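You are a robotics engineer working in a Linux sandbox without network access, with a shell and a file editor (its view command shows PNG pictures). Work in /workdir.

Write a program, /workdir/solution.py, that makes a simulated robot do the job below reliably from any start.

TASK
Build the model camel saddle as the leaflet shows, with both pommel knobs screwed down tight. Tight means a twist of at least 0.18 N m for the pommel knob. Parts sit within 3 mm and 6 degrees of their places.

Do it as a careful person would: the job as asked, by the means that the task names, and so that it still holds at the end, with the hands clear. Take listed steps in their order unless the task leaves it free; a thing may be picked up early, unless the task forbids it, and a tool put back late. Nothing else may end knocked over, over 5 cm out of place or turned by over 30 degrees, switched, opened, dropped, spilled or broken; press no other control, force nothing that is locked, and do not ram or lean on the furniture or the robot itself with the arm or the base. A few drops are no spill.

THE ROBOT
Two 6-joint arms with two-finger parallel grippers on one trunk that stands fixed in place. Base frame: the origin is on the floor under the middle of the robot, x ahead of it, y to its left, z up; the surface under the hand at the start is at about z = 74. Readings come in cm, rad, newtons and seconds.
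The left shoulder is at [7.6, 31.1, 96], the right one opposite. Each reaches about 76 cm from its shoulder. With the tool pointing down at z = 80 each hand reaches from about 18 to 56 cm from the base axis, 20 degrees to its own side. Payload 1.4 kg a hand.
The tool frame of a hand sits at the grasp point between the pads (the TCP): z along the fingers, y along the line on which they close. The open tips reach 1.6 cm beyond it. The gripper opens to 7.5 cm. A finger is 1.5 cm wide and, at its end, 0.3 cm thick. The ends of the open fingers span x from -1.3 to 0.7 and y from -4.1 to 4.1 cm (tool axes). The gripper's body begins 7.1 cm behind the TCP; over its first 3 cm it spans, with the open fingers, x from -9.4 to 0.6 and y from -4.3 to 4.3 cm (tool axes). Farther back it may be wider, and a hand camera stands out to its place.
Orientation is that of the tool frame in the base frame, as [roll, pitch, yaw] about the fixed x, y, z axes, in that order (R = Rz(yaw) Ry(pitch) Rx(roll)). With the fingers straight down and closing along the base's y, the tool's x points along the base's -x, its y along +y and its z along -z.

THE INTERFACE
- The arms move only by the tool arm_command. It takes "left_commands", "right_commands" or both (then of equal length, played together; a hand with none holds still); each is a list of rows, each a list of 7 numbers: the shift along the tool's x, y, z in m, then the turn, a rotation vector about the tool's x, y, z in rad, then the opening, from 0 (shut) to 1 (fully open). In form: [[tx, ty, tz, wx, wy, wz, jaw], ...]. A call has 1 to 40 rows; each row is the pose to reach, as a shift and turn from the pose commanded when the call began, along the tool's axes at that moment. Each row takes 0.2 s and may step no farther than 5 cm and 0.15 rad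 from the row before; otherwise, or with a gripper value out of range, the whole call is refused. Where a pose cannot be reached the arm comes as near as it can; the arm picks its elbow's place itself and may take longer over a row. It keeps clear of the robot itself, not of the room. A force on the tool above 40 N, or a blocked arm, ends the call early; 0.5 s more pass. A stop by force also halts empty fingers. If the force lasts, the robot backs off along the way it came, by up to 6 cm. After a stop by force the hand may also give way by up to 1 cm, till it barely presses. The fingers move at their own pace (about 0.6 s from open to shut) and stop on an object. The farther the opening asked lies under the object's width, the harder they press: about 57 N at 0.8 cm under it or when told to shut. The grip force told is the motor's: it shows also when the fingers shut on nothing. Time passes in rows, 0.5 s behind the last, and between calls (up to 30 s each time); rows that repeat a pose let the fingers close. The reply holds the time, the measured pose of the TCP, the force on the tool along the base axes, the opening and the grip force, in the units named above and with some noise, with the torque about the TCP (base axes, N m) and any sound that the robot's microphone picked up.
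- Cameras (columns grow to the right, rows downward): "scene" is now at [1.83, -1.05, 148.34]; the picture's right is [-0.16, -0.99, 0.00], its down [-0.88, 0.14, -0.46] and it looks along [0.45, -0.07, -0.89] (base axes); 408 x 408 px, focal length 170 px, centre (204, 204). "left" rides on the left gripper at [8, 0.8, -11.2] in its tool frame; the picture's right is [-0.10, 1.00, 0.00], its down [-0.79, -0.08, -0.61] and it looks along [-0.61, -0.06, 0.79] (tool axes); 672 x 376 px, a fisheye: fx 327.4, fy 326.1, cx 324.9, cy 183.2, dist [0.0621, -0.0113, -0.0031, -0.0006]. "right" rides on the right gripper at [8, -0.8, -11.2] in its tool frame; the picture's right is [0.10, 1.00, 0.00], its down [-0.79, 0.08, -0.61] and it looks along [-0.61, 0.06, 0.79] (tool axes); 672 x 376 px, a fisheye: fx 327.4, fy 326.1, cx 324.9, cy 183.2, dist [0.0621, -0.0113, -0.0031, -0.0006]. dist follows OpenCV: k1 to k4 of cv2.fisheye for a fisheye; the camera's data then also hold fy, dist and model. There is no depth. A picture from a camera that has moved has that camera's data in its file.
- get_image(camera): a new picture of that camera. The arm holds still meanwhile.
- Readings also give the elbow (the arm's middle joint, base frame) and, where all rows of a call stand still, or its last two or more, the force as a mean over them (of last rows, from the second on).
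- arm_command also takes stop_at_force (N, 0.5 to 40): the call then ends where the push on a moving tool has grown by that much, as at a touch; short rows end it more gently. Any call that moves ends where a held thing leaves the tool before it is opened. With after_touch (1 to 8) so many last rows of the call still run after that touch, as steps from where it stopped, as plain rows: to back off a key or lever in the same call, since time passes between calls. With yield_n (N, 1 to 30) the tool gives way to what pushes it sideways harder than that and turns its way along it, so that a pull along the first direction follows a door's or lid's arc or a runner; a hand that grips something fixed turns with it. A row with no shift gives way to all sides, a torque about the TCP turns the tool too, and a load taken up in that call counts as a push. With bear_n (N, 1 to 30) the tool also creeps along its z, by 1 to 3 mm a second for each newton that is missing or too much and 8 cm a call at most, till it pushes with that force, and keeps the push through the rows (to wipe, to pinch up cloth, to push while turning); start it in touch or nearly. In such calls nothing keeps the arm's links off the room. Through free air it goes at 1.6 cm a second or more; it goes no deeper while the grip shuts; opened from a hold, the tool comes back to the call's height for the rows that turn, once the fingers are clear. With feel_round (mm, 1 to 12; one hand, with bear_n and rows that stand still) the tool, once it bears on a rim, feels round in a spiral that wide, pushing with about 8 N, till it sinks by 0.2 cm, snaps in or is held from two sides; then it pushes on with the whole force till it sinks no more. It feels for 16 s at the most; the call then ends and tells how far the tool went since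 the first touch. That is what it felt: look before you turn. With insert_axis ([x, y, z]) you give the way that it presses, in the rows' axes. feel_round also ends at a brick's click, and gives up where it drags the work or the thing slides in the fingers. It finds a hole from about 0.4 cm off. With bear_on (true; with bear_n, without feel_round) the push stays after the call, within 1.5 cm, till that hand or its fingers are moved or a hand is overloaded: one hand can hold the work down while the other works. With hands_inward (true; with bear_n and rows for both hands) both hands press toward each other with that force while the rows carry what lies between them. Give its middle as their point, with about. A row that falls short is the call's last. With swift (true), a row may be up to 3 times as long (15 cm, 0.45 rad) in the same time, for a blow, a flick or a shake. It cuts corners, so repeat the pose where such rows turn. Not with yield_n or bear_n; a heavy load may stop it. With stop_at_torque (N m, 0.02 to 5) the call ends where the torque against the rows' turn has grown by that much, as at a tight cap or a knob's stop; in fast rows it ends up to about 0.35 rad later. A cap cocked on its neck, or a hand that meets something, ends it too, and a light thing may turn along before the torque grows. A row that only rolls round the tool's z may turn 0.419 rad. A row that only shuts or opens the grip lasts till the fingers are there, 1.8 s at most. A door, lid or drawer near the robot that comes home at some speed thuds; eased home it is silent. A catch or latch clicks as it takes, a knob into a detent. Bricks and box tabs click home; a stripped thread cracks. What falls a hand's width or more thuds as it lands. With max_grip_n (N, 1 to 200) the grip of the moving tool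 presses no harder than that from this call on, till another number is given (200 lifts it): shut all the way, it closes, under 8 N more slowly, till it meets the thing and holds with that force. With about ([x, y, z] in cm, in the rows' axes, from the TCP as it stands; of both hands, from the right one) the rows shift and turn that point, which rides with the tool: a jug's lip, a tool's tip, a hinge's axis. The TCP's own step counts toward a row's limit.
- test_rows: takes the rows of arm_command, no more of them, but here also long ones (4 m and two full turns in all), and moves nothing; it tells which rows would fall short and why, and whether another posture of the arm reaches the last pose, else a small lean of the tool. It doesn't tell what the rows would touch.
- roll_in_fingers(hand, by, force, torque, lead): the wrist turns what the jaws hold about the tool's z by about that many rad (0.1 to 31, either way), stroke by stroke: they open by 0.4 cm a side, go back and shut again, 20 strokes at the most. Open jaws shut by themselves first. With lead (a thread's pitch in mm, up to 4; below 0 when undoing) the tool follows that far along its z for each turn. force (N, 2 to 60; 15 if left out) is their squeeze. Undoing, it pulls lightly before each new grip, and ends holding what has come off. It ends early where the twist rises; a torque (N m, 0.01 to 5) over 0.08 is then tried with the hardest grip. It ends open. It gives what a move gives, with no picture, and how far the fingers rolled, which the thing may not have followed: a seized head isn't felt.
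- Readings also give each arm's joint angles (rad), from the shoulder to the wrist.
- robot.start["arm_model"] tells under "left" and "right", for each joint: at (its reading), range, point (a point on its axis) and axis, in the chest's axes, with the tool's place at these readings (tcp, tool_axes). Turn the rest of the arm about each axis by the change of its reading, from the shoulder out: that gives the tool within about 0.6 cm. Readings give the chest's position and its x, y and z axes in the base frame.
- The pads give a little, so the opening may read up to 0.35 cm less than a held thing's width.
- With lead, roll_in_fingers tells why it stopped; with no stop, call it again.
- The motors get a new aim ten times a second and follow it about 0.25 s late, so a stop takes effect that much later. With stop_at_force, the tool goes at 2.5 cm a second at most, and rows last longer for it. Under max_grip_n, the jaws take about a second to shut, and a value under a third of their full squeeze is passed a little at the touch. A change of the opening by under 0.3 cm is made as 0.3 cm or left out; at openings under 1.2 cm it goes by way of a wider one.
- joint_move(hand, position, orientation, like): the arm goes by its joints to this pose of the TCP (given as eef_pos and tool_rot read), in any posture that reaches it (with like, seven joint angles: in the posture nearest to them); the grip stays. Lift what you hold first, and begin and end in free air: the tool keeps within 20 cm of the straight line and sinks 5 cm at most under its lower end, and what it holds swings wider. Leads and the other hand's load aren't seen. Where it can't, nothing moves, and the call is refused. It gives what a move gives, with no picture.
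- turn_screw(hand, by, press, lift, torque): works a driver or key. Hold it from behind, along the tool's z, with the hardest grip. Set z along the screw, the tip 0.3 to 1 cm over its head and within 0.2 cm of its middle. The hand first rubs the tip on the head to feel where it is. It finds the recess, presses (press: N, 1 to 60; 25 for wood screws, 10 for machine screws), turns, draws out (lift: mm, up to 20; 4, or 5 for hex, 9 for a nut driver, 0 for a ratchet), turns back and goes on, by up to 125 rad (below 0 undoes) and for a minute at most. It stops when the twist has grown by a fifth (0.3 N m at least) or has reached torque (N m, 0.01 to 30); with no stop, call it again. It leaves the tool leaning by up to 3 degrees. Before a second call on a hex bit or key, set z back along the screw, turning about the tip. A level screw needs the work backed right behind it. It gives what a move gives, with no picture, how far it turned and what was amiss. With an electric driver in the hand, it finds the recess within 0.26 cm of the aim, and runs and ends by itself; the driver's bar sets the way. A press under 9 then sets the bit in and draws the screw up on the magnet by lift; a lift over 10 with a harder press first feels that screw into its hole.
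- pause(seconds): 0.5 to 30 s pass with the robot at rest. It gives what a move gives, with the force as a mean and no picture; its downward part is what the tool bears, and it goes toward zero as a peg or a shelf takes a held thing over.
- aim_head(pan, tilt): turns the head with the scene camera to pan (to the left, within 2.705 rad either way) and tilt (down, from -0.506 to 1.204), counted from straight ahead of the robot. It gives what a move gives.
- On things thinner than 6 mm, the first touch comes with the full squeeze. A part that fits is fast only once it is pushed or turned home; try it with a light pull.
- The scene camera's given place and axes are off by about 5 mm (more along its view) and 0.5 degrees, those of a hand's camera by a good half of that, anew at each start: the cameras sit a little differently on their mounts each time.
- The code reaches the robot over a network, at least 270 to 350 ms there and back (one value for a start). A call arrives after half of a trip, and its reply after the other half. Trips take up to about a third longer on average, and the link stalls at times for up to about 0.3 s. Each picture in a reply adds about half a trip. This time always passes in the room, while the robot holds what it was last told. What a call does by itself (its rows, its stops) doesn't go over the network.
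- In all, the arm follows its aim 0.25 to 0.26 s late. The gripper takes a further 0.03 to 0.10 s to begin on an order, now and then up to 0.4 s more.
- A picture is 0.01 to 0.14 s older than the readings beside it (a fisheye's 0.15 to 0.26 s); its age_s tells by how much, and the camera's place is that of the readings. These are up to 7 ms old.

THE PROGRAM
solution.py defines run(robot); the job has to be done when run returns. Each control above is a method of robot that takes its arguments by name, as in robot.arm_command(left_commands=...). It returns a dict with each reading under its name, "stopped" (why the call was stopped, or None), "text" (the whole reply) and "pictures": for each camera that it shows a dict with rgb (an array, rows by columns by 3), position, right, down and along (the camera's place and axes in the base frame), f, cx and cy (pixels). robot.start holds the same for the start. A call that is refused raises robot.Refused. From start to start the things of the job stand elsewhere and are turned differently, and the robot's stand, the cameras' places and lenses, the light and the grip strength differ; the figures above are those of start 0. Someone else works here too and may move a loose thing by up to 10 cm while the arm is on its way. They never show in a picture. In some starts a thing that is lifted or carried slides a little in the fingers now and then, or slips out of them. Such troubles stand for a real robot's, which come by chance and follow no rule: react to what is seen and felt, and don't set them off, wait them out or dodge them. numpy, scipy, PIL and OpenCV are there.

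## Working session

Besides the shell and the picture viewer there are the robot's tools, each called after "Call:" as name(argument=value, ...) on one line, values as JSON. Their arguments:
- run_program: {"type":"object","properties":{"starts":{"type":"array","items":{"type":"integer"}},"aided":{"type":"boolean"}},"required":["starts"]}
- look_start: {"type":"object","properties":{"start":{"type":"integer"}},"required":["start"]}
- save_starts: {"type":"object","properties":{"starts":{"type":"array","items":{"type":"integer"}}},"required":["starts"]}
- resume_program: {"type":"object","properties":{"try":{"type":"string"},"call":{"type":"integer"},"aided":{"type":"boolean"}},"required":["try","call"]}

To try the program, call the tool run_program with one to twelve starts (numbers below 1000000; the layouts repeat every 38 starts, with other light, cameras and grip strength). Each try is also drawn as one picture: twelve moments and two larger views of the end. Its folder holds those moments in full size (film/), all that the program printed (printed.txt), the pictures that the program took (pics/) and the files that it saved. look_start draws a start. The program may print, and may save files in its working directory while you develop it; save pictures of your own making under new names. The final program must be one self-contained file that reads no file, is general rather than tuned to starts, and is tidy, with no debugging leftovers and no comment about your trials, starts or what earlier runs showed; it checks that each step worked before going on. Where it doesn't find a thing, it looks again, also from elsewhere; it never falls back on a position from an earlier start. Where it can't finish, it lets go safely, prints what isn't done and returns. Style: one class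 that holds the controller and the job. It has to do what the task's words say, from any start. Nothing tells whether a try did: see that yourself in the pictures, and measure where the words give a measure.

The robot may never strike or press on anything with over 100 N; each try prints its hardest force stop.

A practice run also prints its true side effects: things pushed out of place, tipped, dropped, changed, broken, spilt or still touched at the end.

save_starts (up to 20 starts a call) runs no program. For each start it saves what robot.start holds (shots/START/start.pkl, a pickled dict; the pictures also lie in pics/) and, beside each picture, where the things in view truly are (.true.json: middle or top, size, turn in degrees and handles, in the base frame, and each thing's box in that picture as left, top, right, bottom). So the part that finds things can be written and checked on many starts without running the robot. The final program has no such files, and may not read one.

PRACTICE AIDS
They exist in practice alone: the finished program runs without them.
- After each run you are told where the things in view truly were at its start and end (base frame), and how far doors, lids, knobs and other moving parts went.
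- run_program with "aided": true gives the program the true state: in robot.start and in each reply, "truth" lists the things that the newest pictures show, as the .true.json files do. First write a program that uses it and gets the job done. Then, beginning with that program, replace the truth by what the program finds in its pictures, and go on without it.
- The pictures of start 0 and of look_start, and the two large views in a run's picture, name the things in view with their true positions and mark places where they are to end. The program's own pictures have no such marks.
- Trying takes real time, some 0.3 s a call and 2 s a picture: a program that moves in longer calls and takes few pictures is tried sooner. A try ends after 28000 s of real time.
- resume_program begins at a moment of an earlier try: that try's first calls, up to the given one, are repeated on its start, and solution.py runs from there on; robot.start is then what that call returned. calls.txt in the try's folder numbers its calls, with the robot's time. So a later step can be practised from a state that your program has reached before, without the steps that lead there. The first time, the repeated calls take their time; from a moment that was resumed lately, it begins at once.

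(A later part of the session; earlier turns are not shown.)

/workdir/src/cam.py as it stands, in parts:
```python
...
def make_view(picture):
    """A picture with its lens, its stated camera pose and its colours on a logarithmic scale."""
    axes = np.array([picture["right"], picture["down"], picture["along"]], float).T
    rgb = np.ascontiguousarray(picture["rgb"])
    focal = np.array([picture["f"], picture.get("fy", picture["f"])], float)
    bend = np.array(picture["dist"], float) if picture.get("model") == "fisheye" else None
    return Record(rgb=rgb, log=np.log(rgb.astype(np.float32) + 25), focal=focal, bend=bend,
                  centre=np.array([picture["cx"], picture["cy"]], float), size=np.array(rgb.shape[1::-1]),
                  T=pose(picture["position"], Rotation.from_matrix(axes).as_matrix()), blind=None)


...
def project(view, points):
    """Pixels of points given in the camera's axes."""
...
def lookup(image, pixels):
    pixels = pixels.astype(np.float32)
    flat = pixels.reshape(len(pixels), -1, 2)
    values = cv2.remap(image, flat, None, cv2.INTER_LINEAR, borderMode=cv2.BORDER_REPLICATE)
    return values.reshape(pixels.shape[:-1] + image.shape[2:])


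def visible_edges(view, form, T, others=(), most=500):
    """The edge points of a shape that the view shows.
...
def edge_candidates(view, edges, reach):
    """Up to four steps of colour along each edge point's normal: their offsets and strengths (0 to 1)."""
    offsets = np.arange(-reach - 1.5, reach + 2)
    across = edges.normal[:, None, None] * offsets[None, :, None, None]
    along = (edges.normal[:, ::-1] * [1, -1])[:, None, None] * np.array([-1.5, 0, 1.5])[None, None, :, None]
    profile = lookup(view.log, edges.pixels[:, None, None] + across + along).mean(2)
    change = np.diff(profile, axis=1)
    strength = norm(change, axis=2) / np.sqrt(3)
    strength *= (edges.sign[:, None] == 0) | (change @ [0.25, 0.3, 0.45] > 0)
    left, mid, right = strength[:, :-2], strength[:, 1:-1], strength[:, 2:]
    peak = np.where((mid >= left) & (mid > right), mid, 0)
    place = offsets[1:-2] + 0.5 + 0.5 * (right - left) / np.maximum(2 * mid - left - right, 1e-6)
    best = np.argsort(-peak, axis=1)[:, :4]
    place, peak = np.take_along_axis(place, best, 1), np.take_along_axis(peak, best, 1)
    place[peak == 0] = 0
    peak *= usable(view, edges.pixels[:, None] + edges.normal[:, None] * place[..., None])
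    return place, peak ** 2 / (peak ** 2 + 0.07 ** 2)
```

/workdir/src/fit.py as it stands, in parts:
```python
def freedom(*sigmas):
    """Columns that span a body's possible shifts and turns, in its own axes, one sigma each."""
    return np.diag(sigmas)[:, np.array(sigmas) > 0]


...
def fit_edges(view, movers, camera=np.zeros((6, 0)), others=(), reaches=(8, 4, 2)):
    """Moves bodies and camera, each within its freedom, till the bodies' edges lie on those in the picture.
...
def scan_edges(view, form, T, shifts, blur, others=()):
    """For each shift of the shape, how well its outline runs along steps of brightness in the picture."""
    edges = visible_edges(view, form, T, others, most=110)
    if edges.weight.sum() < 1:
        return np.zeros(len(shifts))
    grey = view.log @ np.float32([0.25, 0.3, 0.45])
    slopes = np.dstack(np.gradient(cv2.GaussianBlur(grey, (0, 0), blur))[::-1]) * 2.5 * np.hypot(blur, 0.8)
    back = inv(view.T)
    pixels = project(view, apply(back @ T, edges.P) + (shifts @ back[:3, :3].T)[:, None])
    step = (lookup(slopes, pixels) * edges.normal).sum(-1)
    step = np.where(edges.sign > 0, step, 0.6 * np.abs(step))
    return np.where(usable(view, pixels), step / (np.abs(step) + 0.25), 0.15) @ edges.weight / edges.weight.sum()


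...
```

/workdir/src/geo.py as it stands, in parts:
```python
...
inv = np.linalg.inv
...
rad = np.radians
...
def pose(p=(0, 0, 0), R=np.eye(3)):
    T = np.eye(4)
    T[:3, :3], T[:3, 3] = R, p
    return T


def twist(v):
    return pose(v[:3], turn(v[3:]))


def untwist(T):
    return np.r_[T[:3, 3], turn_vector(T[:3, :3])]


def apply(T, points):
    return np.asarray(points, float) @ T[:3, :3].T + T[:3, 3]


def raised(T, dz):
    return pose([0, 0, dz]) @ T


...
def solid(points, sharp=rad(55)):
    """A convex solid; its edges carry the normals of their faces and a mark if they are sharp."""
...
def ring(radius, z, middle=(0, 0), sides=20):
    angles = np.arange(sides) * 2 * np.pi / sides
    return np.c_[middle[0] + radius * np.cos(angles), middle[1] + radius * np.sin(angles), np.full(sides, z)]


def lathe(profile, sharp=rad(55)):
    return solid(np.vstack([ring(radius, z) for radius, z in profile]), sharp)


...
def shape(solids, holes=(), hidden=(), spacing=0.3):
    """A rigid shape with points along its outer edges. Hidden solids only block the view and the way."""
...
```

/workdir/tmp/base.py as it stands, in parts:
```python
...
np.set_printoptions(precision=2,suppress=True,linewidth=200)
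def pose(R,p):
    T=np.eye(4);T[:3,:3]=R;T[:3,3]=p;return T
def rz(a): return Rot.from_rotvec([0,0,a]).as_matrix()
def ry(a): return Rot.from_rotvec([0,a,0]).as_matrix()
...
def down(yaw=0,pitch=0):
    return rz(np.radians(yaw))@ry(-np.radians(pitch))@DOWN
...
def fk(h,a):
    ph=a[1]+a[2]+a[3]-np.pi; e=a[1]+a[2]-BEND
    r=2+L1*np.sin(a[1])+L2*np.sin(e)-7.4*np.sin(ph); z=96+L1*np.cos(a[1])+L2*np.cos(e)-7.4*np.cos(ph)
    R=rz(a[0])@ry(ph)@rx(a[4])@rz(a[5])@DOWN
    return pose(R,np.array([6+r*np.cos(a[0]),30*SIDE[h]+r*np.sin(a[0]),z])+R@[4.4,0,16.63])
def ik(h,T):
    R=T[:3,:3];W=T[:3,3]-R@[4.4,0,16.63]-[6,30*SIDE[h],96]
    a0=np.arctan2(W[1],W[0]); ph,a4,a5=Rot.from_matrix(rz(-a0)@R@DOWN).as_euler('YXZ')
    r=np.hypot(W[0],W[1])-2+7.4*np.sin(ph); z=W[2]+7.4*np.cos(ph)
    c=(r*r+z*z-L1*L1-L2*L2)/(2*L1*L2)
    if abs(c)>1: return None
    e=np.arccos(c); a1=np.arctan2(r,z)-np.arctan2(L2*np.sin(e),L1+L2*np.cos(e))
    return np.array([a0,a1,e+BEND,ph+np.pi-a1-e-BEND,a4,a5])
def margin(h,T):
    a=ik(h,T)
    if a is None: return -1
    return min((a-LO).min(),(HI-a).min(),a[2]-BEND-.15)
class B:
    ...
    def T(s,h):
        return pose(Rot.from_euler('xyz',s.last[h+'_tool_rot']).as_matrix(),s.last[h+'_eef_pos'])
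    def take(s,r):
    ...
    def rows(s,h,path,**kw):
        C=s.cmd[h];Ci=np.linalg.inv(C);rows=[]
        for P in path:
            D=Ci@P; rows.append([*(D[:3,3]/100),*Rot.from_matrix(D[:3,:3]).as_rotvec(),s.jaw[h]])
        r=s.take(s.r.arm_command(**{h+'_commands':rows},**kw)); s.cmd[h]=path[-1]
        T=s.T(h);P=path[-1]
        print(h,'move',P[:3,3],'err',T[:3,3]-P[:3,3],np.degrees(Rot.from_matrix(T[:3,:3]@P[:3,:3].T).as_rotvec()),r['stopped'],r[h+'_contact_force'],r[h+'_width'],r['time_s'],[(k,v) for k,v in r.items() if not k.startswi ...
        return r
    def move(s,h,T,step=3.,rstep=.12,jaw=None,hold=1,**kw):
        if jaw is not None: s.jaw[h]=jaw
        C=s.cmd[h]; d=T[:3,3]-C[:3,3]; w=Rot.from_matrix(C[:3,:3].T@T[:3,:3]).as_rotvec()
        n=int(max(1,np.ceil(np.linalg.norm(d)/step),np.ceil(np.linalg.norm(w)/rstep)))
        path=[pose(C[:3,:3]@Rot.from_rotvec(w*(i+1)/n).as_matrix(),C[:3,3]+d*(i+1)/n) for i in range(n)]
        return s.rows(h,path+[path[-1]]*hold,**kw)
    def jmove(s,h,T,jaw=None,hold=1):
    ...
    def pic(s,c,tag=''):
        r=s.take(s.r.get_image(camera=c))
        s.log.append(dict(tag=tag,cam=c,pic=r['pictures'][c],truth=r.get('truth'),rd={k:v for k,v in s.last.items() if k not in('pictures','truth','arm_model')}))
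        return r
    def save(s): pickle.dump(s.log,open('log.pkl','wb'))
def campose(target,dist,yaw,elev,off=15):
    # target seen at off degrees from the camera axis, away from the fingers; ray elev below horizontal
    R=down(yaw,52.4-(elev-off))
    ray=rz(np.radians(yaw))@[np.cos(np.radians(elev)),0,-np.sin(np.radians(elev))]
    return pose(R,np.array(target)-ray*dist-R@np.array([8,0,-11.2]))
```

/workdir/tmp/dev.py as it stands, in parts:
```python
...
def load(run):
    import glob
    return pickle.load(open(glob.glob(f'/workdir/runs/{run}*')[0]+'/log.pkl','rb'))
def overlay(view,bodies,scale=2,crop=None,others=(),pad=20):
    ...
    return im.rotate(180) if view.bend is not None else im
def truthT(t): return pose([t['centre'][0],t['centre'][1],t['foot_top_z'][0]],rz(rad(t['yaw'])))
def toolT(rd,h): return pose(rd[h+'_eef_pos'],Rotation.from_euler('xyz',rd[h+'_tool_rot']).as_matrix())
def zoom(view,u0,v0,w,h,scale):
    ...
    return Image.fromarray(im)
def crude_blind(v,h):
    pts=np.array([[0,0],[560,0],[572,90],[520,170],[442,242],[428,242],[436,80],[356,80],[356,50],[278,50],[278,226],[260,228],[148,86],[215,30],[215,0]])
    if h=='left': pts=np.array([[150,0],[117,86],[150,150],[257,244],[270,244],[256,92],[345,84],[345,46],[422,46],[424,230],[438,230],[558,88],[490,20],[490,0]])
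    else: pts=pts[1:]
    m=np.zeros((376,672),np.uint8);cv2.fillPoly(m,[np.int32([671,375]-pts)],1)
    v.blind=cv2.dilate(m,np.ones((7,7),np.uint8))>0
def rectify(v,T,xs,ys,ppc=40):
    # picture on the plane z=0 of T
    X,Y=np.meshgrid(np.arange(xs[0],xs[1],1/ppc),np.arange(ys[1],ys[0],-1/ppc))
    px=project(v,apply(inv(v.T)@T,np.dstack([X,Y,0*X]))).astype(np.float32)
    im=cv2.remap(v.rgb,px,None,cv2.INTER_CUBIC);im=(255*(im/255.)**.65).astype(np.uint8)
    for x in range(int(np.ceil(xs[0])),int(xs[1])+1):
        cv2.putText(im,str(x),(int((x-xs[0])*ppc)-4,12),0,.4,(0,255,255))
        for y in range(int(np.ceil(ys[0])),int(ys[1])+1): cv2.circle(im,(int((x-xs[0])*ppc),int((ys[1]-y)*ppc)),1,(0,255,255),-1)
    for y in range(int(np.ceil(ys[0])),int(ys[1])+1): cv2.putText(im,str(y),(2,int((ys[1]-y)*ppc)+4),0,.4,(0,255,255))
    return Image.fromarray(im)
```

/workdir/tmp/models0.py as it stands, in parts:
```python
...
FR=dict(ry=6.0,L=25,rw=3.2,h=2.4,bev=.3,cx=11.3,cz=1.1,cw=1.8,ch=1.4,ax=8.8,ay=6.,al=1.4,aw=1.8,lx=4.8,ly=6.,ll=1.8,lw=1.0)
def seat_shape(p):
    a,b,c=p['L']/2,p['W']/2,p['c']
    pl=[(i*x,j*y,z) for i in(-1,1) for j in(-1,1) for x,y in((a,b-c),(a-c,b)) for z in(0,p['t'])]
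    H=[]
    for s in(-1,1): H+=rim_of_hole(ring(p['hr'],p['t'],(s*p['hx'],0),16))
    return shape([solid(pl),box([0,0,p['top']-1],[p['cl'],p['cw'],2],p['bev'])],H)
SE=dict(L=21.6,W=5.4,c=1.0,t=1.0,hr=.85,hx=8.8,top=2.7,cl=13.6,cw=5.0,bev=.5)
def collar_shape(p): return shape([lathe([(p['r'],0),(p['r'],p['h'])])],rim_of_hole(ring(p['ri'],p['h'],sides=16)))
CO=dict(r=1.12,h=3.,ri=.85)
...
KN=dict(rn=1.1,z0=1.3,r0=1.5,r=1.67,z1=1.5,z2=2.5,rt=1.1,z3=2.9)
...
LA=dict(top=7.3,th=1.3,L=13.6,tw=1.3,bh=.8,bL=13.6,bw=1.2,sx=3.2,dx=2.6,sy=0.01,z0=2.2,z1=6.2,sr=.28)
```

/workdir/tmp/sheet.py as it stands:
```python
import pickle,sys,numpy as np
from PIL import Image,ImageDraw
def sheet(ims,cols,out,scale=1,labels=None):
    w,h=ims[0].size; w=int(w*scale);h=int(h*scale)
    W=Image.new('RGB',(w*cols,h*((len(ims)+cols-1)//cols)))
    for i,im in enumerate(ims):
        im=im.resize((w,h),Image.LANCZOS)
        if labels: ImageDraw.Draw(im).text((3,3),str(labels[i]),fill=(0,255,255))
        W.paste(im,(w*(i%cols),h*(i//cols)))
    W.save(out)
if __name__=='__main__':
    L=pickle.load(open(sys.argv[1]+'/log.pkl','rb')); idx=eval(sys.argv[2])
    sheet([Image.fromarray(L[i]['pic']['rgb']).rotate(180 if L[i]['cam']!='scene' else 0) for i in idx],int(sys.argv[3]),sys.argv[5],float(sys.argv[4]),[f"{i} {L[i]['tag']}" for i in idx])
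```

View /workdir/tmp/a.png

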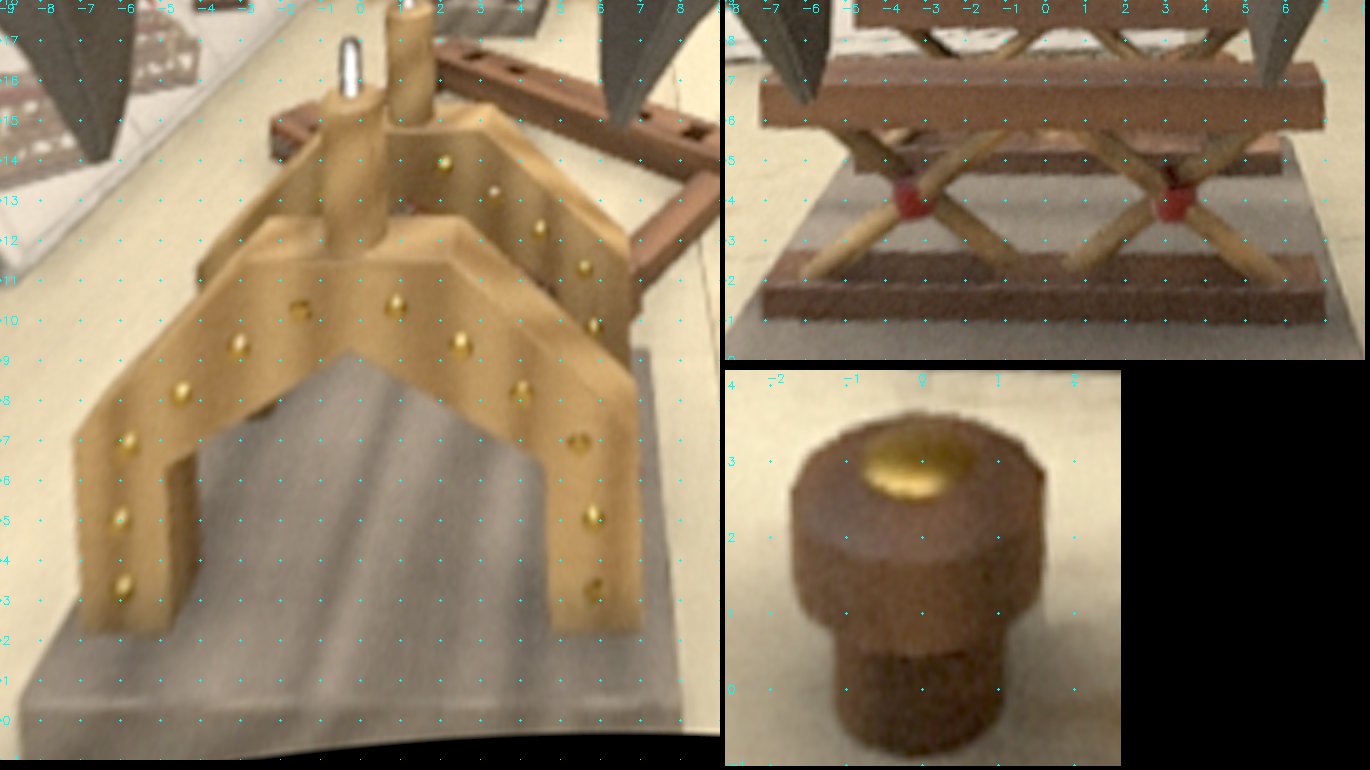

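```bash
cd /workdir; cat >> tmp/models0.py <<'E'
def arch_shape(p):
    def prism(pts): return solid([(s*p['t']/2,y,z) for y,z in pts for s in(-1,1)])
    S=[]
    for s in(-1,1):
        S.append(prism([(s*p['yi'],1.5),(s*p['yo'],1.5),(s*p['yo'],p['zo']),(s*p['yi'],p['zi']+.5),(s*p['yi'],p['zi'])]))
        S.append(prism([(s*p['yi'],p['zi']),(s*p['yo'],p['zo']),(s*p['yt'],p['zt']),(0,p['zt']),(0,p['za'])]))
    S.append(lathe([(p['rp'],p['zt']-.1),(p['rp'],p['zp'])]))
    S.append(lathe([(p['rs'],p['zp']-.1),(p['rs'],p['zs']-.2),(p['rs']-.12,p['zs'])]))
    return shape(S)
AR=dict(t=1.6,yi=4.8,yo=7.2,zo=6.7,zi=5.7,yt=2.5,zt=10.9,za=8.5,rp=.72,zp=14.9,rs=.3,zs=16.5)
def rack_shape(p): return shape([box([0,0,p['h']/2],[p['a'],p['b'],p['h']],p['bev'])])
KINDS={'saddle frame':(frame_shape,FR),'arch rack':(rack_shape,dict(a=11,b=16,h=2.6,bev=.12)),'lattice rack':(rack_shape,dict(a=15,b=10,h=2.6,bev=.12)),'saddle seat':(seat_shape,SE),'pommel collar':(collar_shape,CO),'pommel knob':(knob_shape,KN),'side lattice':(lattice_shape,LA),'saddle arch':(arch_shape,AR)}
E
cat > tmp/ba.py <<'E'
from scipy.spatial import cKDTree
def bundle(KINDS,views,objs,seen,reaches,camsig=(1,1,1,.05,.05,.05),psig=.15,fixed=()):
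    """objs: key->[kind,T,sigma6]; seen: per view list of keys"""
    names=[(k,n) for k,(f,p) in KINDS.items() for n in p if (k,n) not in fixed and k not in fixed]
    keys=list(objs); acc={k:np.zeros(6) for k in keys}
    for reach in reaches:
        M={k:f(p) for k,(f,p) in KINDS.items()};dP={}
        for k,n in names:
            f,p=KINDS[k];m=f({**p,n:p[n]+.002});F=lambda m:np.c_[m.P,.3*(m.N1+m.N2)]
            d,j=cKDTree(F(m)).query(F(M[k]));g=(m.P[j]-M[k].P)/.002;g[d>.01]=0;dP[k,n]=g
        nv=6*len(views)+6*len(keys)+len(names)+1;H=np.zeros((nv,nv));g=np.zeros(nv);sh=[];res=[]
        for vi,v in enumerate(views):
            bodies=[(M[objs[k][0]],objs[k][1]) for k in seen[vi]];a=b=0
            for bi,k in enumerate(seen[vi]):
                form,T=bodies[bi];e=visible_edges(v,form,T,bodies[:bi]+bodies[bi+1:],most=1500)
                if not len(e.P): continue
                miss,st=edge_candidates(v,e,reach);w=max(reach*.3,.7)
                tc=inv(v.T)@T;X=apply(tc,e.P)
                sl=np.stack([((project(v,X+d)-e.pixels)*e.normal).sum(1) for d in .01*np.eye(3)],1)*100
                be=st*np.exp(-.5*(miss/w)**2);W=be/(be.sum(1,keepdims=True)+.15)*e.weight[:,None]/w**2
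                own=sl@tc[:3,:3];J=np.zeros((len(X),nv));J[:,6*vi:6*vi+6]=-np.c_[sl,np.cross(X,sl)]
                o=6*len(views)+6*keys.index(k);J[:,o:o+6]=np.c_[own,np.cross(e.P,own)]
                for ni,(kk,n) in enumerate(names):
                    if kk==objs[k][0]: J[:,nv-1-len(names)+ni]=(own*dP[kk,n][e.index]).sum(1)
                J[:,-1]=e.sign*(form.kind[e.index]!=2)
                H+=J.T@(J*W.sum(1,keepdims=True));g+=J.T@(W*miss).sum(1)
                a+=e.weight@(st*np.exp(-.5*miss**2)).max(1);b+=e.weight.sum()
            sh.append(a/max(b,1))
        sig=np.r_[np.tile(camsig,len(views)),np.concatenate([np.maximum(objs[k][2],1e-5) for k in keys]),[psig]*len(names),1]
        x0=np.r_[np.zeros(6*len(views)),np.concatenate([acc[k] for k in keys]),np.zeros(len(names)+1)]
        C=inv(H+np.diag(sig**-2.));x=C@(g-x0/sig**2)
        for vi,v in enumerate(views): v.T=v.T@twist(x[6*vi:6*vi+6])
        for ki,k in enumerate(keys):
            d=x[6*len(views)+6*ki:][:6];objs[k][1]=objs[k][1]@twist(d);acc[k]+=d
        for ni,(k,n) in enumerate(names): KINDS[k][1][n]+=x[nv-1-len(names)+ni]
    print('shares',np.array(sh),'bias',x[-1])
    for k,(f,p) in KINDS.items():
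        if k not in fixed: print(k,{n:round(float(v),2) for n,v in p.items()})
    return {k:f(p) for k,(f,p) in KINDS.items()}
E
cat > tmp/t.py <<'E'
exec(open('tmp/dev.py').read());exec(open('tmp/models0.py').read());exec(open('tmp/ba.py').read())
L=load('005');cams=pickle.load(open('tmp/cams005.pkl','rb'))
M={k:f(p) for k,(f,p) in KINDS.items()}
views=[];objs={};seen=[];idx=list(range(6,33))
for i in idx:
    v=make_view(L[i]['pic']);crude_blind(v,L[i]['cam']);T0=v.T;v.T=cams[i]
    tr=[t for t in L[i]['truth'] if t['name'] in M]
    if i in(25,26,30,32,29):
        best=None;rng=np.random.default_rng(0)
        for k in range(12):
            v.T=T0@twist(np.array([0,0,0,-.05,-.01,.04])+rng.normal(size=6)*[.4,.4,.4,.015,.015,.015])
            r=fit_edges(v,[(M[t['name']],truthT(t),freedom(.04,.04,0,0,0,.006)) for t in tr],freedom(1,1,1,.05,.05,.05),reaches=(16,10,6,3,2))
            if best is None or r.shares@r.amounts>best.shares@best.amounts: best=r
        v.T=best.camera
    views.append(v);seen.append([tuple(t['centre']) for t in tr])
    for t in tr: objs[tuple(t['centre'])]=[t['name'],truthT(t),np.array([.03,.03,.02*(t['foot_top_z'][0]>75),0,0,.005])]
M=bundle(KINDS,views,objs,seen,[8,8,6,6,5,4,4,3,3,3,2,2,2,2])
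pickle.dump(({k:p for k,(f,p) in KINDS.items()},{i:v.T for i,v in zip(idx,views)},objs),open('tmp/ba005.pkl','wb'))
sheet([overlay(views[i-6],[(M[objs[k][0]],objs[k][1]) for k in seen[i-6]],scale=2).crop(c) for i,c in((30,(400,300,1100,752)),(26,(250,100,950,552)),(12,(100,300,800,752)),(17,(400,200,1100,652)))],2,'tmp/a.png')
E
time python3 tmp/t.py
```

```text
shares [0.77 0.71 0.73 0.75 0.75 0.67 0.8  0.77 0.66 0.62 0.82 0.75 0.79 0.81 0.77 0.72 0.74 0.79 0.78 0.79 0.78 0.77 0.7  0.73 0.67 0.74 0.78] bias -0.2622800681775561
saddle frame {'ry': 6.0, 'L': 24.88, 'rw': 3.16, 'h': 2.19, 'bev': -0.02, 'cx': 10.98, 'cz': 0.71, 'cw': 1.87, 'ch': 1.35, 'ax': 8.79, 'ay': 5.99, 'al': 1.35, 'aw': 1.75, 'lx': 5.0, 'ly': 5.99, 'll': 1.65, 'lw': 0.94}
arch rack {'a': 11.02, 'b': 15.94, 'h': 2.64, 'bev': 0.16}
lattice rack {'a': 14.95, 'b': 9.93, 'h': 2.55, 'bev': 0.06}
saddle seat {'L': 21.58, 'W': 5.38, 'c': 1.01, 't': 1.02, 'hr': 0.95, 'hx': 8.68, 'top': 2.58, 'cl': 12.97, 'cw': 5.09, 'bev': 0.27}
pommel collar {'r': 1.16, 'h': 2.88, 'ri': 0.89}
pommel knob {'rn': 1.15, 'z0': 1.62, 'r0': 1.66, 'r': 1.67, 'z1': 1.65, 'z2': 2.75, 'rt': 0.95, 'z3': 3.15}
side lattice {'top': 7.18, 'th': 1.1, 'L': 13.53, 'tw': 1.31, 'bh': 0.76, 'bL': 13.52, 'bw': 1.31, 'sx': 3.04, 'dx': 2.44, 'sy': -0.04, 'z0': 2.26, 'z1': 6.13, 'sr': 0.33}
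saddle arch {'t': 1.74, 'yi': 4.85, 'yo': 7.16, 'zo': 6.69, 'zi': 5.93, 'yt': 2.61, 'zt': 11.24, 'za': 8.98, 'rp': 0.79, 'zp': 14.96, 'rs': 0.32, 'zs': 16.49}
real	0m42.281s
user	0m59.838s
sys	0m0.250s
```

View /workdir/tmp/a.png

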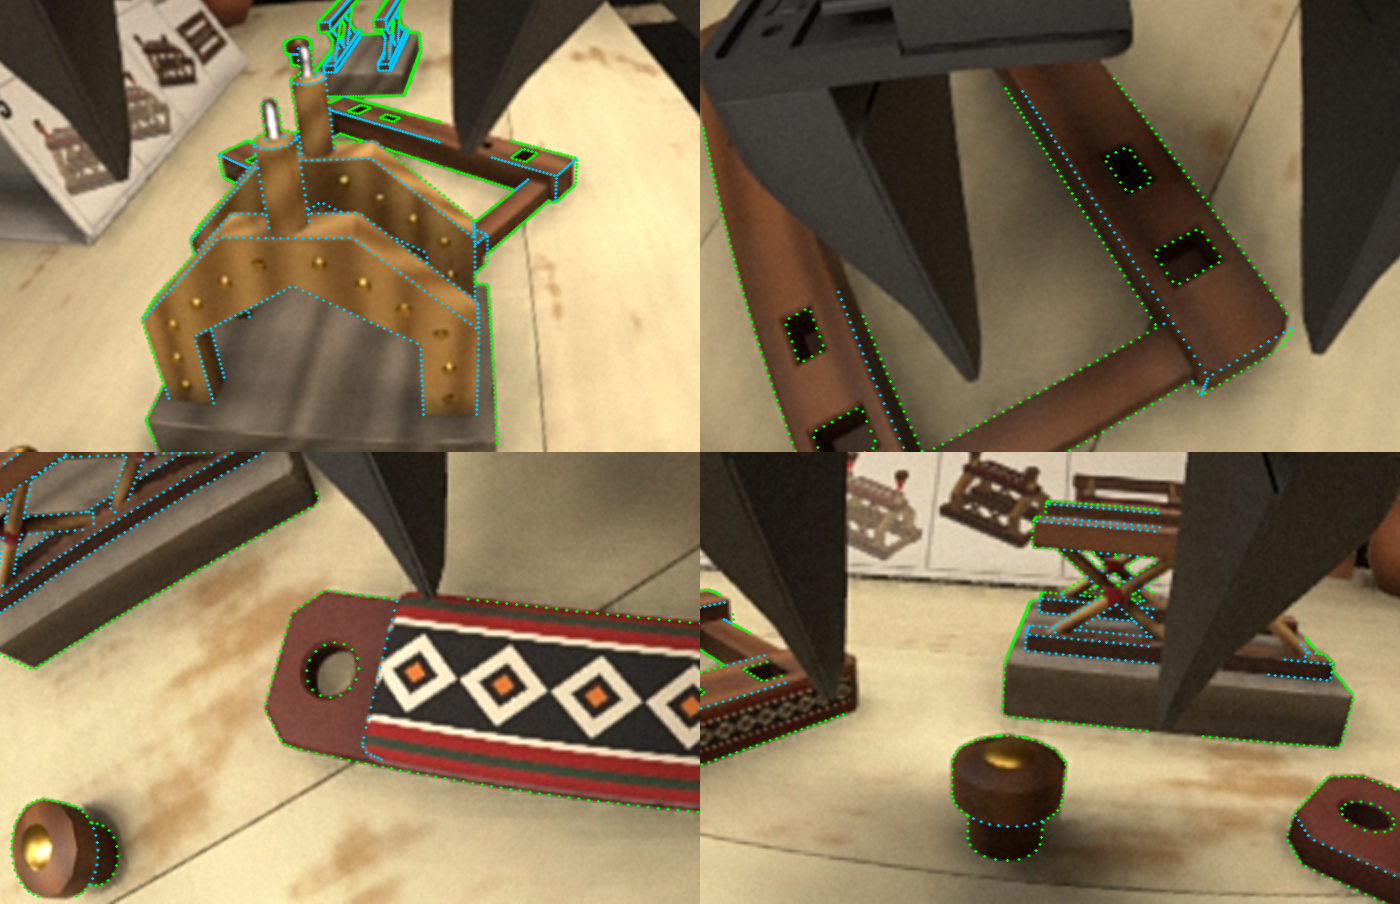

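```bash
cd /workdir; python3 - <<'E'
s=open('src/cam.py').read()
old=s[s.index("    profile = lookup(view.log"):s.index("    peak *= usable")]
new='''    profile = lookup(view.colours, edges.pixels[:, None, None] + across + along).mean(2)
    change = np.diff(profile, axis=1)
    steep = norm(change, axis=2)
    steep *= (edges.sign[:, None] == 0) | (change @ GREY > 0)
    contrast = norm(np.diff(np.log(profile + 25), axis=1), axis=2)[:, 1:-1] / np.sqrt(3)
    left, mid, right = steep[:, :-2], steep[:, 1:-1], steep[:, 2:]
    peak = np.where((mid >= left) & (mid > right), contrast, 0)
    place = offsets[1:-2] + 0.5 + 0.5 * (right - left) / np.maximum(2 * mid - left - right, 1e-6)
    best = np.argsort(-peak, axis=1)[:, :4]
    place, peak = np.take_along_axis(place, best, 1), np.take_along_axis(peak, best, 1)
    place[peak == 0] = 0
'''
s=s.replace(old,new).replace("log=np.log(rgb.astype(np.float32) + 25)","colours=rgb.astype(np.float32)").replace(" and its colours on a logarithmic scale","").replace("A picture with its lens, its","A picture with its lens and its")
s=s.replace("pictures\n\n\ndef make_view","pictures\n\nGREY = np.float32([0.25, 0.3, 0.45])\n\n\ndef make_view")
open('src/cam.py','w').write(s)
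s=open('src/fit.py').read().replace("view.log @ np.float32([0.25, 0.3, 0.45])","np.log(view.colours @ GREY + 25)");open('src/fit.py','w').write(s)
s=open('tmp/models0.py').read()
a=s.index("def seat_shape");b=s.index("SE=dict")
s=s[:a]+'''def seat_shape(p):
    a,b,c=p['L']/2,p['W']/2,p['c'];hx=p['hx'];m=2*hx-a
    def slab(pts,s): return solid([(s*x,y,z) for x,y in pts for z in(0,p['t'])])
    outer=[(a,0),(a,b-c),(a-c,b),(hx,b),(m+c,b),(m,b),(m,0),(m,-b),(m+c,-b),(hx,-b),(a-c,-b),(a,c-b)]
    inner=ring(p['hr'],0,(hx,0),12)[:,:2]
    S=[slab([outer[k-1],outer[k],inner[k-1],inner[k]],s) for k in range(12) for s in(-1,1)]
    return shape(S+[box([0,0,p['t']/2],[2*m,2*b,p['t']]),box([0,0,p['top']-1],[p['cl'],p['cw'],2],p['bev'])])
'''+s[b:]
open('tmp/models0.py','w').write(s)
E
cat > tmp/t.py <<'E'
exec(open('tmp/dev.py').read());exec(open('tmp/models0.py').read());exec(open('tmp/ba.py').read())
L=load('005');P,cams,objs=pickle.load(open('tmp/ba005.pkl','rb'))
for k in P: KINDS[k][1].update(P[k])
FR.update(h=2.4,bev=.35,L=25,rw=3.2);SE.update(hx=8.8,hr=.9,bev=.45,top=2.7,cl=13.2);KN.update(r0=1.55,z1=1.8)
views=[];seen=[];idx=list(range(6,33))
for i in idx:
    v=make_view(L[i]['pic']);crude_blind(v,L[i]['cam']);v.T=cams[i]
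    views.append(v);seen.append([tuple(t['centre']) for t in L[i]['truth'] if t['name'] in P])
M=bundle(KINDS,views,objs,seen,[5,4,4,3,3,3,2,2,2,2],fixed=[('saddle frame','h'),('saddle frame','bev'),('saddle seat','bev'),('arch rack','bev'),('lattice rack','bev'),('pommel knob','r0'),('pommel knob','z1')])
pickle.dump(({k:p for k,(f,p) in KINDS.items()},{i:v.T for i,v in zip(idx,views)},objs),open('tmp/ba005b.pkl','wb'))
E
python3 tmp/t.py
cat > tmp/kfit.py <<'E'
exec(open('tmp/dev.py').read())
import importlib.util
ns={};exec(open('tmp/base.py').read(),ns);fk,ik=ns['fk'],ns['ik']
from scipy.optimize import least_squares
L=load('005');P,cams,objs=pickle.load(open('tmp/ba005b.pkl','rb'))
for h in('right','left'):
    idx=[i for i in cams if L[i]['cam']==h]
    A=[ik(h,toolT(L[i]['rd'],h)) for i in idx];mount=inv(toolT(L[idx[0]]['rd'],h))@make_view(L[idx[0]]['pic']).T
    for i,a in zip(idx,A): 
        b=ik(h,cams[i]@inv(mount));print(i,np.degrees(a).round(),np.degrees(b-a))
    def grav(a):
        ph=a[1]+a[2]+a[3]-np.pi;T=fk(h,a);rad_=np.array([np.cos(a[0]),np.sin(a[0]),0])
        return np.array([np.sin(a[1]),np.sin(a[1]+a[2]-.24),np.sin(ph),np.sin(a[4])*np.cos(ph)])
    for use in(0,1):
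        def res(x):
            o=[]
            for i,a in zip(idx,A):
                g=grav(a);d=x[:6]+use*np.array([0,x[12]*g[0]+x[13]*g[1],x[14]*g[1],x[15]*g[2],x[16]*g[3],0])
                e=untwist(inv(fk(h,a+d)@mount@twist(x[6:12]))@cams[i]);o+=[*e[:3]/.1,*np.degrees(e[3:])/.2]
            return np.r_[o,x[:6]/.05,x[6:9]/.3,x[9:12]/.006,x[12:]/.03]
        r=least_squares(res,np.zeros(17),loss='soft_l1');e=r.fun[:6*len(idx)].reshape(-1,6)*[.1,.1,.1,.2,.2,.2]
        print(h,np.degrees(r.x[:6]),r.x[6:9],np.degrees(r.x[9:]),'rms',e.std(0))
E
python3 tmp/kfit.py
```

```text
shares [0.76 0.72 0.73 0.75 0.77 0.69 0.81 0.81 0.69 0.65 0.81 0.73 0.8  0.83 0.78 0.72 0.77 0.82 0.79 0.82 0.82 0.77 0.7  0.77 0.7  0.78 0.82] bias 0.014321911113463008
saddle frame {'ry': 6.01, 'L': 24.99, 'rw': 3.36, 'h': 2.4, 'bev': 0.35, 'cx': 10.97, 'cz': 0.75, 'cw': 1.84, 'ch': 1.36, 'ax': 8.78, 'ay': 5.97, 'al': 1.44, 'aw': 1.89, 'lx': 4.99, 'ly': 5.98, 'll': 1.73, 'lw': 1.06}
arch rack {'a': 10.99, 'b': 15.91, 'h': 2.66, 'bev': 0.16}
lattice rack {'a': 14.92, 'b': 9.9, 'h': 2.55, 'bev': 0.06}
saddle seat {'L': 21.55, 'W': 5.37, 'c': 1.0, 't': 1.02, 'hr': 0.93, 'hx': 8.77, 'top': 2.65, 'cl': 13.03, 'cw': 5.13, 'bev': 0.45}
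pommel collar {'r': 1.14, 'h': 2.94, 'ri': 0.92}
pommel knob {'rn': 1.13, 'z0': 1.53, 'r0': 1.55, 'r': 1.67, 'z1': 1.8, 'z2': 2.76, 'rt': 0.99, 'z3': 3.14}
side lattice {'top': 7.19, 'th': 1.1, 'L': 13.51, 'tw': 1.29, 'bh': 0.79, 'bL': 13.51, 'bw': 1.32, 'sx': 3.04, 'dx': 2.38, 'sy': -0.05, 'z0': 2.31, 'z1': 6.11, 'sr': 0.31}
saddle arch {'t': 1.73, 'yi': 4.84, 'yo': 7.16, 'zo': 6.73, 'zi': 5.96, 'yt': 2.6, 'zt': 11.28, 'za': 9.0, 'rp': 0.78, 'zp': 15.01, 'rs': 0.3, 'zs': 16.55}
6 [ 11.   9. 127.  13.  -6.  -9.] [ 0.14 -1.77  2.21 -2.09  0.6   0.83]
7 [ 12.  24.  99.  42. -10. -35.] [ 0.07 -1.74  2.43 -2.28  0.78  0.76]
8 [  3.  21. 106.  36.  13.  35.] [-0.06 -2.03  2.85 -2.53  0.68  1.14]
9 [ 8. 39. 71. 68. -0. -8.] [ 0.01 -2.27  3.57 -3.01  0.8   0.87]
10 [ 7. 35. 77. 66.  7. 73.] [-0.34 -2.08  3.37 -2.96  0.92  1.51]
11 [  9.  36.  76.  68.  -7. -89.] [-0.08 -1.56  2.44 -2.71  0.9   0.92]
12 [-19.  34. 102.  56.   4. -21.] [-0.14 -1.62  2.63 -3.32  1.06  1.33]
13 [ -9.   4. 139.  22.  -9. -30.] [-0.18 -1.67  1.92 -2.11  1.08  1.  ]
14 [-16.   6. 136.  27.  14.  55.] [-0.62 -2.82  2.26 -0.99  0.38  1.56]
15 [  5.  39.  98.  61. -13.  33.] [-0.01 -2.56  1.09  0.87 -0.81 -0.09]
16 [ 21.  26. 109.  39.  -3. -21.] [ 0.2  -1.45  2.19 -2.41  0.63  0.7 ]
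17 [ 29.   7. 142.   2. -15. -25.] [ 0.89 -1.4   1.89 -2.04  0.23  0.4 ]
18 [44. 43. 68. 61.  1.  6.] [ 0.35 -2.09  3.67 -3.2   0.32  0.63]
19 [ 50.  23. 102.  36. -11. -29.] [ 0.54 -1.17  1.85 -2.01  0.38  0.5 ]
right [-0.1  -1.54  2.32 -2.61  0.61  0.99] [ 0.14 -0.   -0.13] [0.18 0.1  0.01 0.   0.   0.   0.   0.  ] rms [0.14 0.2  0.39 0.48 0.29 0.17]
right [-0.11 -1.35  1.   -2.8   0.63  1.  ] [ 0.15  0.01 -0.13] [ 0.21  0.1   0.01  0.28 -0.4   1.59 -0.55  0.14] rms [0.13 0.17 0.4  0.52 0.23 0.18]
20 [  4.  31. 106.  54.  -0.  -4.] [ 0.38 -2.26  3.27 -4.68 -0.79 -2.1 ]
21 [  5.   1. 145.  17.  -1.  -5.] [ 0.2  -2.88  2.03 -2.51 -0.62 -2.23]
22 [-38. -17. 129.  61.   1.   8.] [-3.12 -1.3   0.65 -2.24  0.61  1.27]
23 [-39.  50.  56.  76.   0.   2.] [-1.29 -1.79  3.68 -5.02  0.3  -0.72]
24 [-36.  29.  93.  49.  -6. -34.] [-1.77 -1.41  2.1  -3.72  0.9  -0.51]
25 [-38.  44.  78.  60.  -0.   2.] [-0.97 -1.09  2.42 -4.18  0.16 -0.73]
26 [-41.  53.  67.  76.   5. -17.] [-0.97 -0.86  2.52 -4.43 -0.37 -0.5 ]
27 [-11.   2. 107.  48.   4.  10.] [-0.75 -2.3   1.58 -2.29 -0.05 -1.57]
28 [-14. -15. 133.  26.   9.  12.] [-0.84 -2.78  0.96 -1.17  0.27 -1.55]
29 [  7.  11.  97.  59. -19. -55.] [-0.39 -3.16  3.06 -3.62 -0.11 -1.76]
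30 [ 17.  20.  89.  68. -32. -86.] [ 0.05 -3.68  4.08 -4.44 -0.44 -1.87]
31 [  1.  10.  96.  55. -12. -29.] [-0.25 -2.79  2.52 -3.13  0.05 -1.72]
32 [-25.  16.  90.  63.  20.  63.] [-0.75 -2.38  2.67 -3.03 -0.13 -1.12]
left [-0.36 -1.67  2.78 -4.36 -0.46 -1.54] [-0.28  0.46 -0.38] [0.18 0.25 0.38 0.   0.   0.   0.   0.  ] rms [0.38 0.35 0.38 0.33 0.23 0.34]
left [-0.27 -2.28  2.43 -3.93 -0.45 -1.63] [-0.27  0.11 -0.1 ] [ 0.1   0.25  0.38  2.24 -0.31 -0.27 -2.64 -0.26] rms [0.38 0.25 0.19 0.49 0.25 0.33]
```

```bash
cd /workdir; python3 - <<'E'
import pickle
P,_,_=pickle.load(open('tmp/ba005b.pkl','rb'))
open('tmp/params.py','w').write("for k,p in "+repr({k:{n:round(float(v),3) for n,v in p.items()} for k,p in P.items()})+".items(): KINDS[k][1].update(p)\n")
d=open('tmp/dev.py').read()
open('tmp/aid.py','w').write(d[d.index('def crude_blind'):d.index('def rectify')]+d[d.index('def truthT'):d.index('def toolT')])
b=open('tmp/base.py').read()
b=b.replace("def pose(R,p):\n    T=np.eye(4);T[:3,:3]=R;T[:3,3]=p;return T\n","def pose2(R,p): return pose(p,R)\n").replace("return pose(R","return pose2(R").replace("return pose(Rot","return pose2(Rot").replace("[pose(C","[pose2(C")
b=b.replace("'stopped'))])","'stopped')) and 'allow' not in k])")
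open('tmp/base2.py','w').write(b)
E
cat > tmp/job.py <<'E'
M={k:f(p) for k,(f,p) in KINDS.items()}
def true_tool(b,h,tag,E):
    r=b.pic(h,tag);v=make_view(r['pictures'][h]);crude_blind(v,h)
    mount=inv(b.T(h))@v.T;T0=v.T
    mv=[(M[t['name']],truthT(t),freedom(.03,.03,0,0,0,.005)) for t in r['truth'] if t['name'] in M and t['tilt']<2 and t['foot_top_z'][0]<75.3]
    best=None;rng=np.random.default_rng(0)
    for k in range(5):
        v.T=fk(h,ik(h,b.T(h))+rad(E))@mount@twist(k*rng.normal(size=6)*[.1,.1,.1,.004,.004,.004])
        f=fit_edges(v,mv,freedom(1,1,1,.05,.05,.05),reaches=(14,8,4,2))
        if best is None or f.shares@f.amounts>best.shares@best.amounts: best=f
    b.log[-1]['cam_true']=best.camera
    print('  fit',best.shares@best.amounts/best.amounts.sum())
    return best.camera@inv(mount)
ER={'right':[0,-1.7,2.5,-2.6,.6,1],'left':[-.4,-2,2.8,-4,-.4,-1.5]}
def servo(b,h,T,tag):
    for k in range(2):
        A=true_tool(b,h,tag,ER[h]);print('  off',untwist(inv(T)@A))
        b.move(h,b.cmd[h]@inv(A)@T)
def run(robot):
    b=B(robot);h='right'
    b.jmove(h,pose([27,-22,86],down(0,-10)))
    for j in(1,.66,.33,0):
        b.move(h,b.cmd[h],jaw=j,hold=5);b.pic(h,'jaw')
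    b.jmove('left',pose([26,22,86],down(0,-10)))
    for j in(1,.66,.33,0):
        b.move('left',b.cmd['left'],jaw=j,hold=5);b.pic('left','jaw')
    b.jmove('left',pose([24,30,96],down()),jaw=1)
    P=pose([33,0,88],down(10,0));b.jmove(h,P,jaw=1)
    for ax in range(3):
        for d in(0,.2,.4,.8,2,.8,.4,.2,0,-.4,-2,-.4):
            b.move(h,pose(np.eye(3)[ax]*d)@P);b.pic(h,f'hys {ax} {d}')
    # lattice
    t=[t for t in robot.start['truth'] if t['name']=='side lattice'][0]
    G=pose([t['centre'][0],t['centre'][1],82.0],down(t['yaw']+180))
    b.jmove(h,raised(G,10));b.move(h,raised(G,4));servo(b,h,raised(G,4),'prelat')
    b.move(h,raised(b.cmd[h],-4),jaw=.5,step=1);b.pic(h,'atlat')
    b.move(h,b.cmd[h],jaw=0,hold=5);b.pic(h,'griplat')
    b.move(h,raised(b.cmd[h],2),step=.5);b.pic(h,'liftlat')
    b.move(h,raised(b.cmd[h],6));b.pic(h,'liftlat')
    b.jmove(h,pose([32,-8,90],down(0)));b.pic(h,'heldlat')
    for tg,dist,el,yaw in[([32,-8,85],26,25,-90),([32,-8,85],22,15,-80),([32,-8,95],28,15,-80)]:
        T=campose(tg,dist,yaw,el);print(margin('left',T))
        if margin('left',T)>.02: b.jmove('left',T);b.pic('left','sidelat')
    for y in(40,80,-40):
        b.jmove(h,pose([32,-10,90],down(y)));b.pic('left','sidelat')
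    b.jmove(h,pose([30,-30,96],down(0)))
    b.jmove('left',pose([28,20,96],down(-20)))
    h='left'
    t=[t for t in robot.start['truth'] if t['name']=='saddle arch'][0]
    G=truthT(t)@pose([0,-3.5,9.6],down(90,15));print(margin(h,raised(G,9)))
    b.jmove(h,pose([32,28,97],down(0,15)));b.move(h,raised(G,9));b.move(h,raised(G,5));servo(b,h,raised(G,5),'prearch')
    b.move(h,raised(b.cmd[h],-5),jaw=.55,step=1);b.pic(h,'atarch')
    b.move(h,b.cmd[h],jaw=0,hold=5);b.pic(h,'griparch')
    b.move(h,raised(b.cmd[h],2),step=.5);b.pic(h,'liftarch')
    b.move(h,raised(b.cmd[h],3));b.pic(h,'liftarch')
    b.move(h,pose([-19,0,0])@b.cmd[h]);b.move(h,pose([26,8,93],down(0,15)));b.pic(h,'heldarch')
    for tg,dist,el,yaw in[([29,8,85],24,15,80),([29,8,92],28,15,80)]:
        T=campose(tg,dist,yaw,el);print(margin('right',T))
        if margin('right',T)>.02: b.jmove('right',T);b.pic('right','sidearch')
    b.jmove('right',campose([29,8,84],27,80,15))
    for y in(-40,-80):
        b.jmove(h,pose([26,11,93],down(y,15)));b.pic('right','sidearch')
    b.save()
E
cat src/geo.py src/cam.py src/fit.py tmp/base2.py tmp/aid.py tmp/models0.py tmp/params.py tmp/job.py > solution.py; python3 -c "
exec(open('solution.py').read())
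for h,a in(('left',([32,-8,85],26,-90,25)),('left',([32,-8,85],22,-80,15)),('left',([32,-8,95],28,-80,15)),('right',([29,8,85],24,80,15)),('right',([29,8,92],28,80,15))): print(campose(*a)[:3,3],margin(h,campose(*a)),np.degrees(ik(h,campose(*a))))
"
```

```text
[32.    2.1  93.11] 0.9713146272857744 [-37.47   6.64 114.17  30.14 -32.35 -43.93]
[30.7  -0.62 90.2 ] 0.7580703002176583 [-41.57   4.07 131.55  -1.11 -29.5  -25.84]
[ 29.69   5.09 101.75] 0.9259436306642255 [-33.69 -12.84 118.52  32.43 -34.95 -32.57]
[27.36 -1.28 90.72] 0.6251379893296467 [ 43.25  -4.83 139.16  -0.47  28.3   24.49]
[26.69 -5.09 98.75] 0.7909556750275493 [ 37.69 -18.28 129.66  24.78  32.23  29.05]
```

```bash
cd /workdir; sed -i 's/pose(\[32,-10,90\],down(y))/pose([32,-14,90],down(y))/; s/pose(\[26,11,93\],down(y,15))/pose([26,14,93],down(y,15))/; s/pose(\[32,-8,90\],down(0))/pose([32,-9,90],down(0))/' tmp/job.py; cat src/geo.py src/cam.py src/fit.py tmp/base2.py tmp/aid.py tmp/models0.py tmp/params.py tmp/job.py > solution.py
```

```text
(no output)
```

Call:
run_program(starts=[0], aided=true)

```text
start 0: the program ran to its end; ended at 187 s after 149 calls; force stops 0; side effects: saddle arch is still touched; saddle lattice is still touched; picture: runs/006_start0/film.png
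truly, at the start (base frame, cm): saddle frame middle [40.3, 3.3, 75.2], turned 144.0 degrees; saddle arch middle [46.4, 27.6, 83.3], turned -88.0 degrees; side lattice middle [48.1, -23.7, 78.7], turned -93.0 degrees; pommel collar middle [31.1, 32.3, 75.5], turned 114.0 degrees; saddle arch middle [46.6, 21.2, 83.3], turned -88.0 degrees; side lattice middle [54.1, -24.0, 78.7], turned -93.0 degrees; pommel collar middle [58.8, 34.5, 75.5], turned 44.0 degrees; saddle seat middle [33.0, -35.6, 75.3], turned -131.0 degrees; pommel knob middle [61.1, -29.1, 75.5], turned 164.0 degrees; pommel knob middle [37.9, -17.0, 75.5], turned -143.0 degrees; arch rack middle [46.5, 24.4, 75.3], turned -88.0 degrees; lattice rack middle [51.1, -23.9, 75.3], turned -93.0 degrees
truly, at the end (base frame, cm): saddle frame middle [40.3, 3.3, 75.2], turned 144.0 degrees; saddle arch middle [27.6, 10.3, 91.8], turned -170.0 degrees; side lattice middle [26.4, -1.4, 88.5], turned -97.0 degrees; pommel collar middle [31.1, 32.3, 75.5], turned 114.0 degrees; saddle arch middle [46.6, 21.2, 83.3], turned -88.0 degrees; side lattice middle [54.1, -24.0, 78.8], turned -93.0 degrees; pommel collar middle [58.8, 34.5, 75.5], turned 44.0 degrees; saddle seat middle [33.0, -35.6, 75.3], turned -131.0 degrees; pommel knob middle [61.1, -29.1, 75.5], turned 164.0 degrees; pommel knob middle [37.9, -17.0, 75.5], turned -143.0 degrees; arch rack middle [46.5, 24.4, 75.3], turned -88.0 degrees; lattice rack middle [51.1, -23.9, 75.3], turned -93.0 degrees
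-0.8, -0.5] 7.49 131.1 []
right move [ 32. -14.  90.] err [-0.12 -0.02 -0.21] [-0.21  0.57  0.03] None [-1.0, -0.5, -0.5] 1.22 133.7 []
right move [ 32. -14.  90.] err [ 0.03 -0.03 -0.21] [-0.45  0.41 -0.5 ] None [0.8, 0.4, 0.2] 1.22 136.3 []
right move [ 32. -14.  90.] err [-0.01 -0.01 -0.17] [-0.25  0.21  0.37] None [0.5, 1.1, 0.7] 1.22 141.0 []
right move [ 30. -30.  96.] err [ 0.04  0.07 -0.33] [-0.26  0.4   0.09] None [0.0, 0.8, -1.4] 1.22 143.6 []
left move [28. 20. 96.] err [-0.05 -0.13 -0.02] [-0.22 -0.34 -0.49] None [0.3, 0.3, -1.1] 7.49 146.9 []
0.5893375222195067
left move [32. 28. 97.] err [-0.03 -0.05  0.05] [-0.2   0.22  0.04] None [1.1, 0.0, 0.8] 7.49 148.8 []
left move [42.9  27.48 93.7 ] err [-0.25 -0.03  0.03] [-0.03  0.33 -0.37] None [-2.9, 0.8, -1.8] 7.49 150.7 []
left move [42.9  27.48 89.7 ] err [-0.01 -0.02  0.33] [-0.09 -0.07 -0.44] None [0.2, -0.4, 1.6] 7.49 152.2 []
  fit 0.7917653043499923
  off [-0.44 -0.12 -0.67  0.02 -0.05  0.04]
left move [42.6  27.58 88.96] err [-0.12 -0.01  0.02] [-0.1   0.06 -0.47] None [-1.7, 0.4, 0.3] 7.49 154.6 []
  fit 0.7870871598965369
  off [ 0.23 -0.    0.38  0.    0.    0.  ]
left move [42.74 27.59 89.37] err [ 0.03 -0.02  0.02] [-0.01 -0.08 -0.37] None [-1.7, -0.5, 0.3] 7.49 157.0 []
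left move [42.74 27.59 84.37] err [ 0.   -0.03  0.28] [-0.1  -0.31 -0.1 ] None [-1.2, 0.3, 1.0] 4.11 159.1 []
left move [42.74 27.59 84.37] err [-0.01 -0.02  0.17] [-0.12 -0.03 -0.1 ] None [-0.1, 0.2, -0.2] 1.74 162.0 []
left move [42.74 27.59 86.37] err [-0.05 -0.02 -0.56] [-0.15  0.31 -0.1 ] None [0.3, -0.1, -2.0] 1.74 164.4 []
left move [42.74 27.59 89.37] err [-0.27 -0.02 -0.49] [-0.08  0.89 -0.08] None [0.0, 0.4, -1.6] 1.74 166.3 []
left move [23.74 27.59 89.37] err [ 0.45 -0.    0.12] [-0.48 -0.46 -0.3 ] None [5.9, -0.4, 4.0] 1.74 169.3 []
left move [26.  8. 93.] err [-0.17  0.2  -0.24] [-0.2   0.62 -0.14] None [-0.8, 0.9, -2.4] 1.74 171.8 []
0.6251379893296467
right move [27.36 -1.28 90.72] err [ 0.21 -0.7  -0.69] [-1.67  0.89 -1.52] None [1.0, -0.4, 0.3] 1.22 176.2 []
0.7909556750275493
right move [26.69 -5.09 98.75] err [-0.05 -0.09 -0.42] [-0.62  0.6  -0.17] None [0.4, 1.7, -1.3] 1.22 178.4 []
right move [26.86 -4.14 90.49] err [-0.06 -0.11  0.1 ] [-0.27  0.28  0.09] None [0.3, -0.2, -0.2] 1.22 180.6 []
left move [26. 14. 93.] err [-0.18  0.24 -0.22] [0.81 0.65 0.03] None [0.5, -0.5, -1.3] 1.74 182.9 []
left move [26. 14. 93.] err [ 0.88  0.77 -0.04] [ 1.88 -2.34  1.86] None [-0.2, 1.0, -2.8] 1.74 185.8 []
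```

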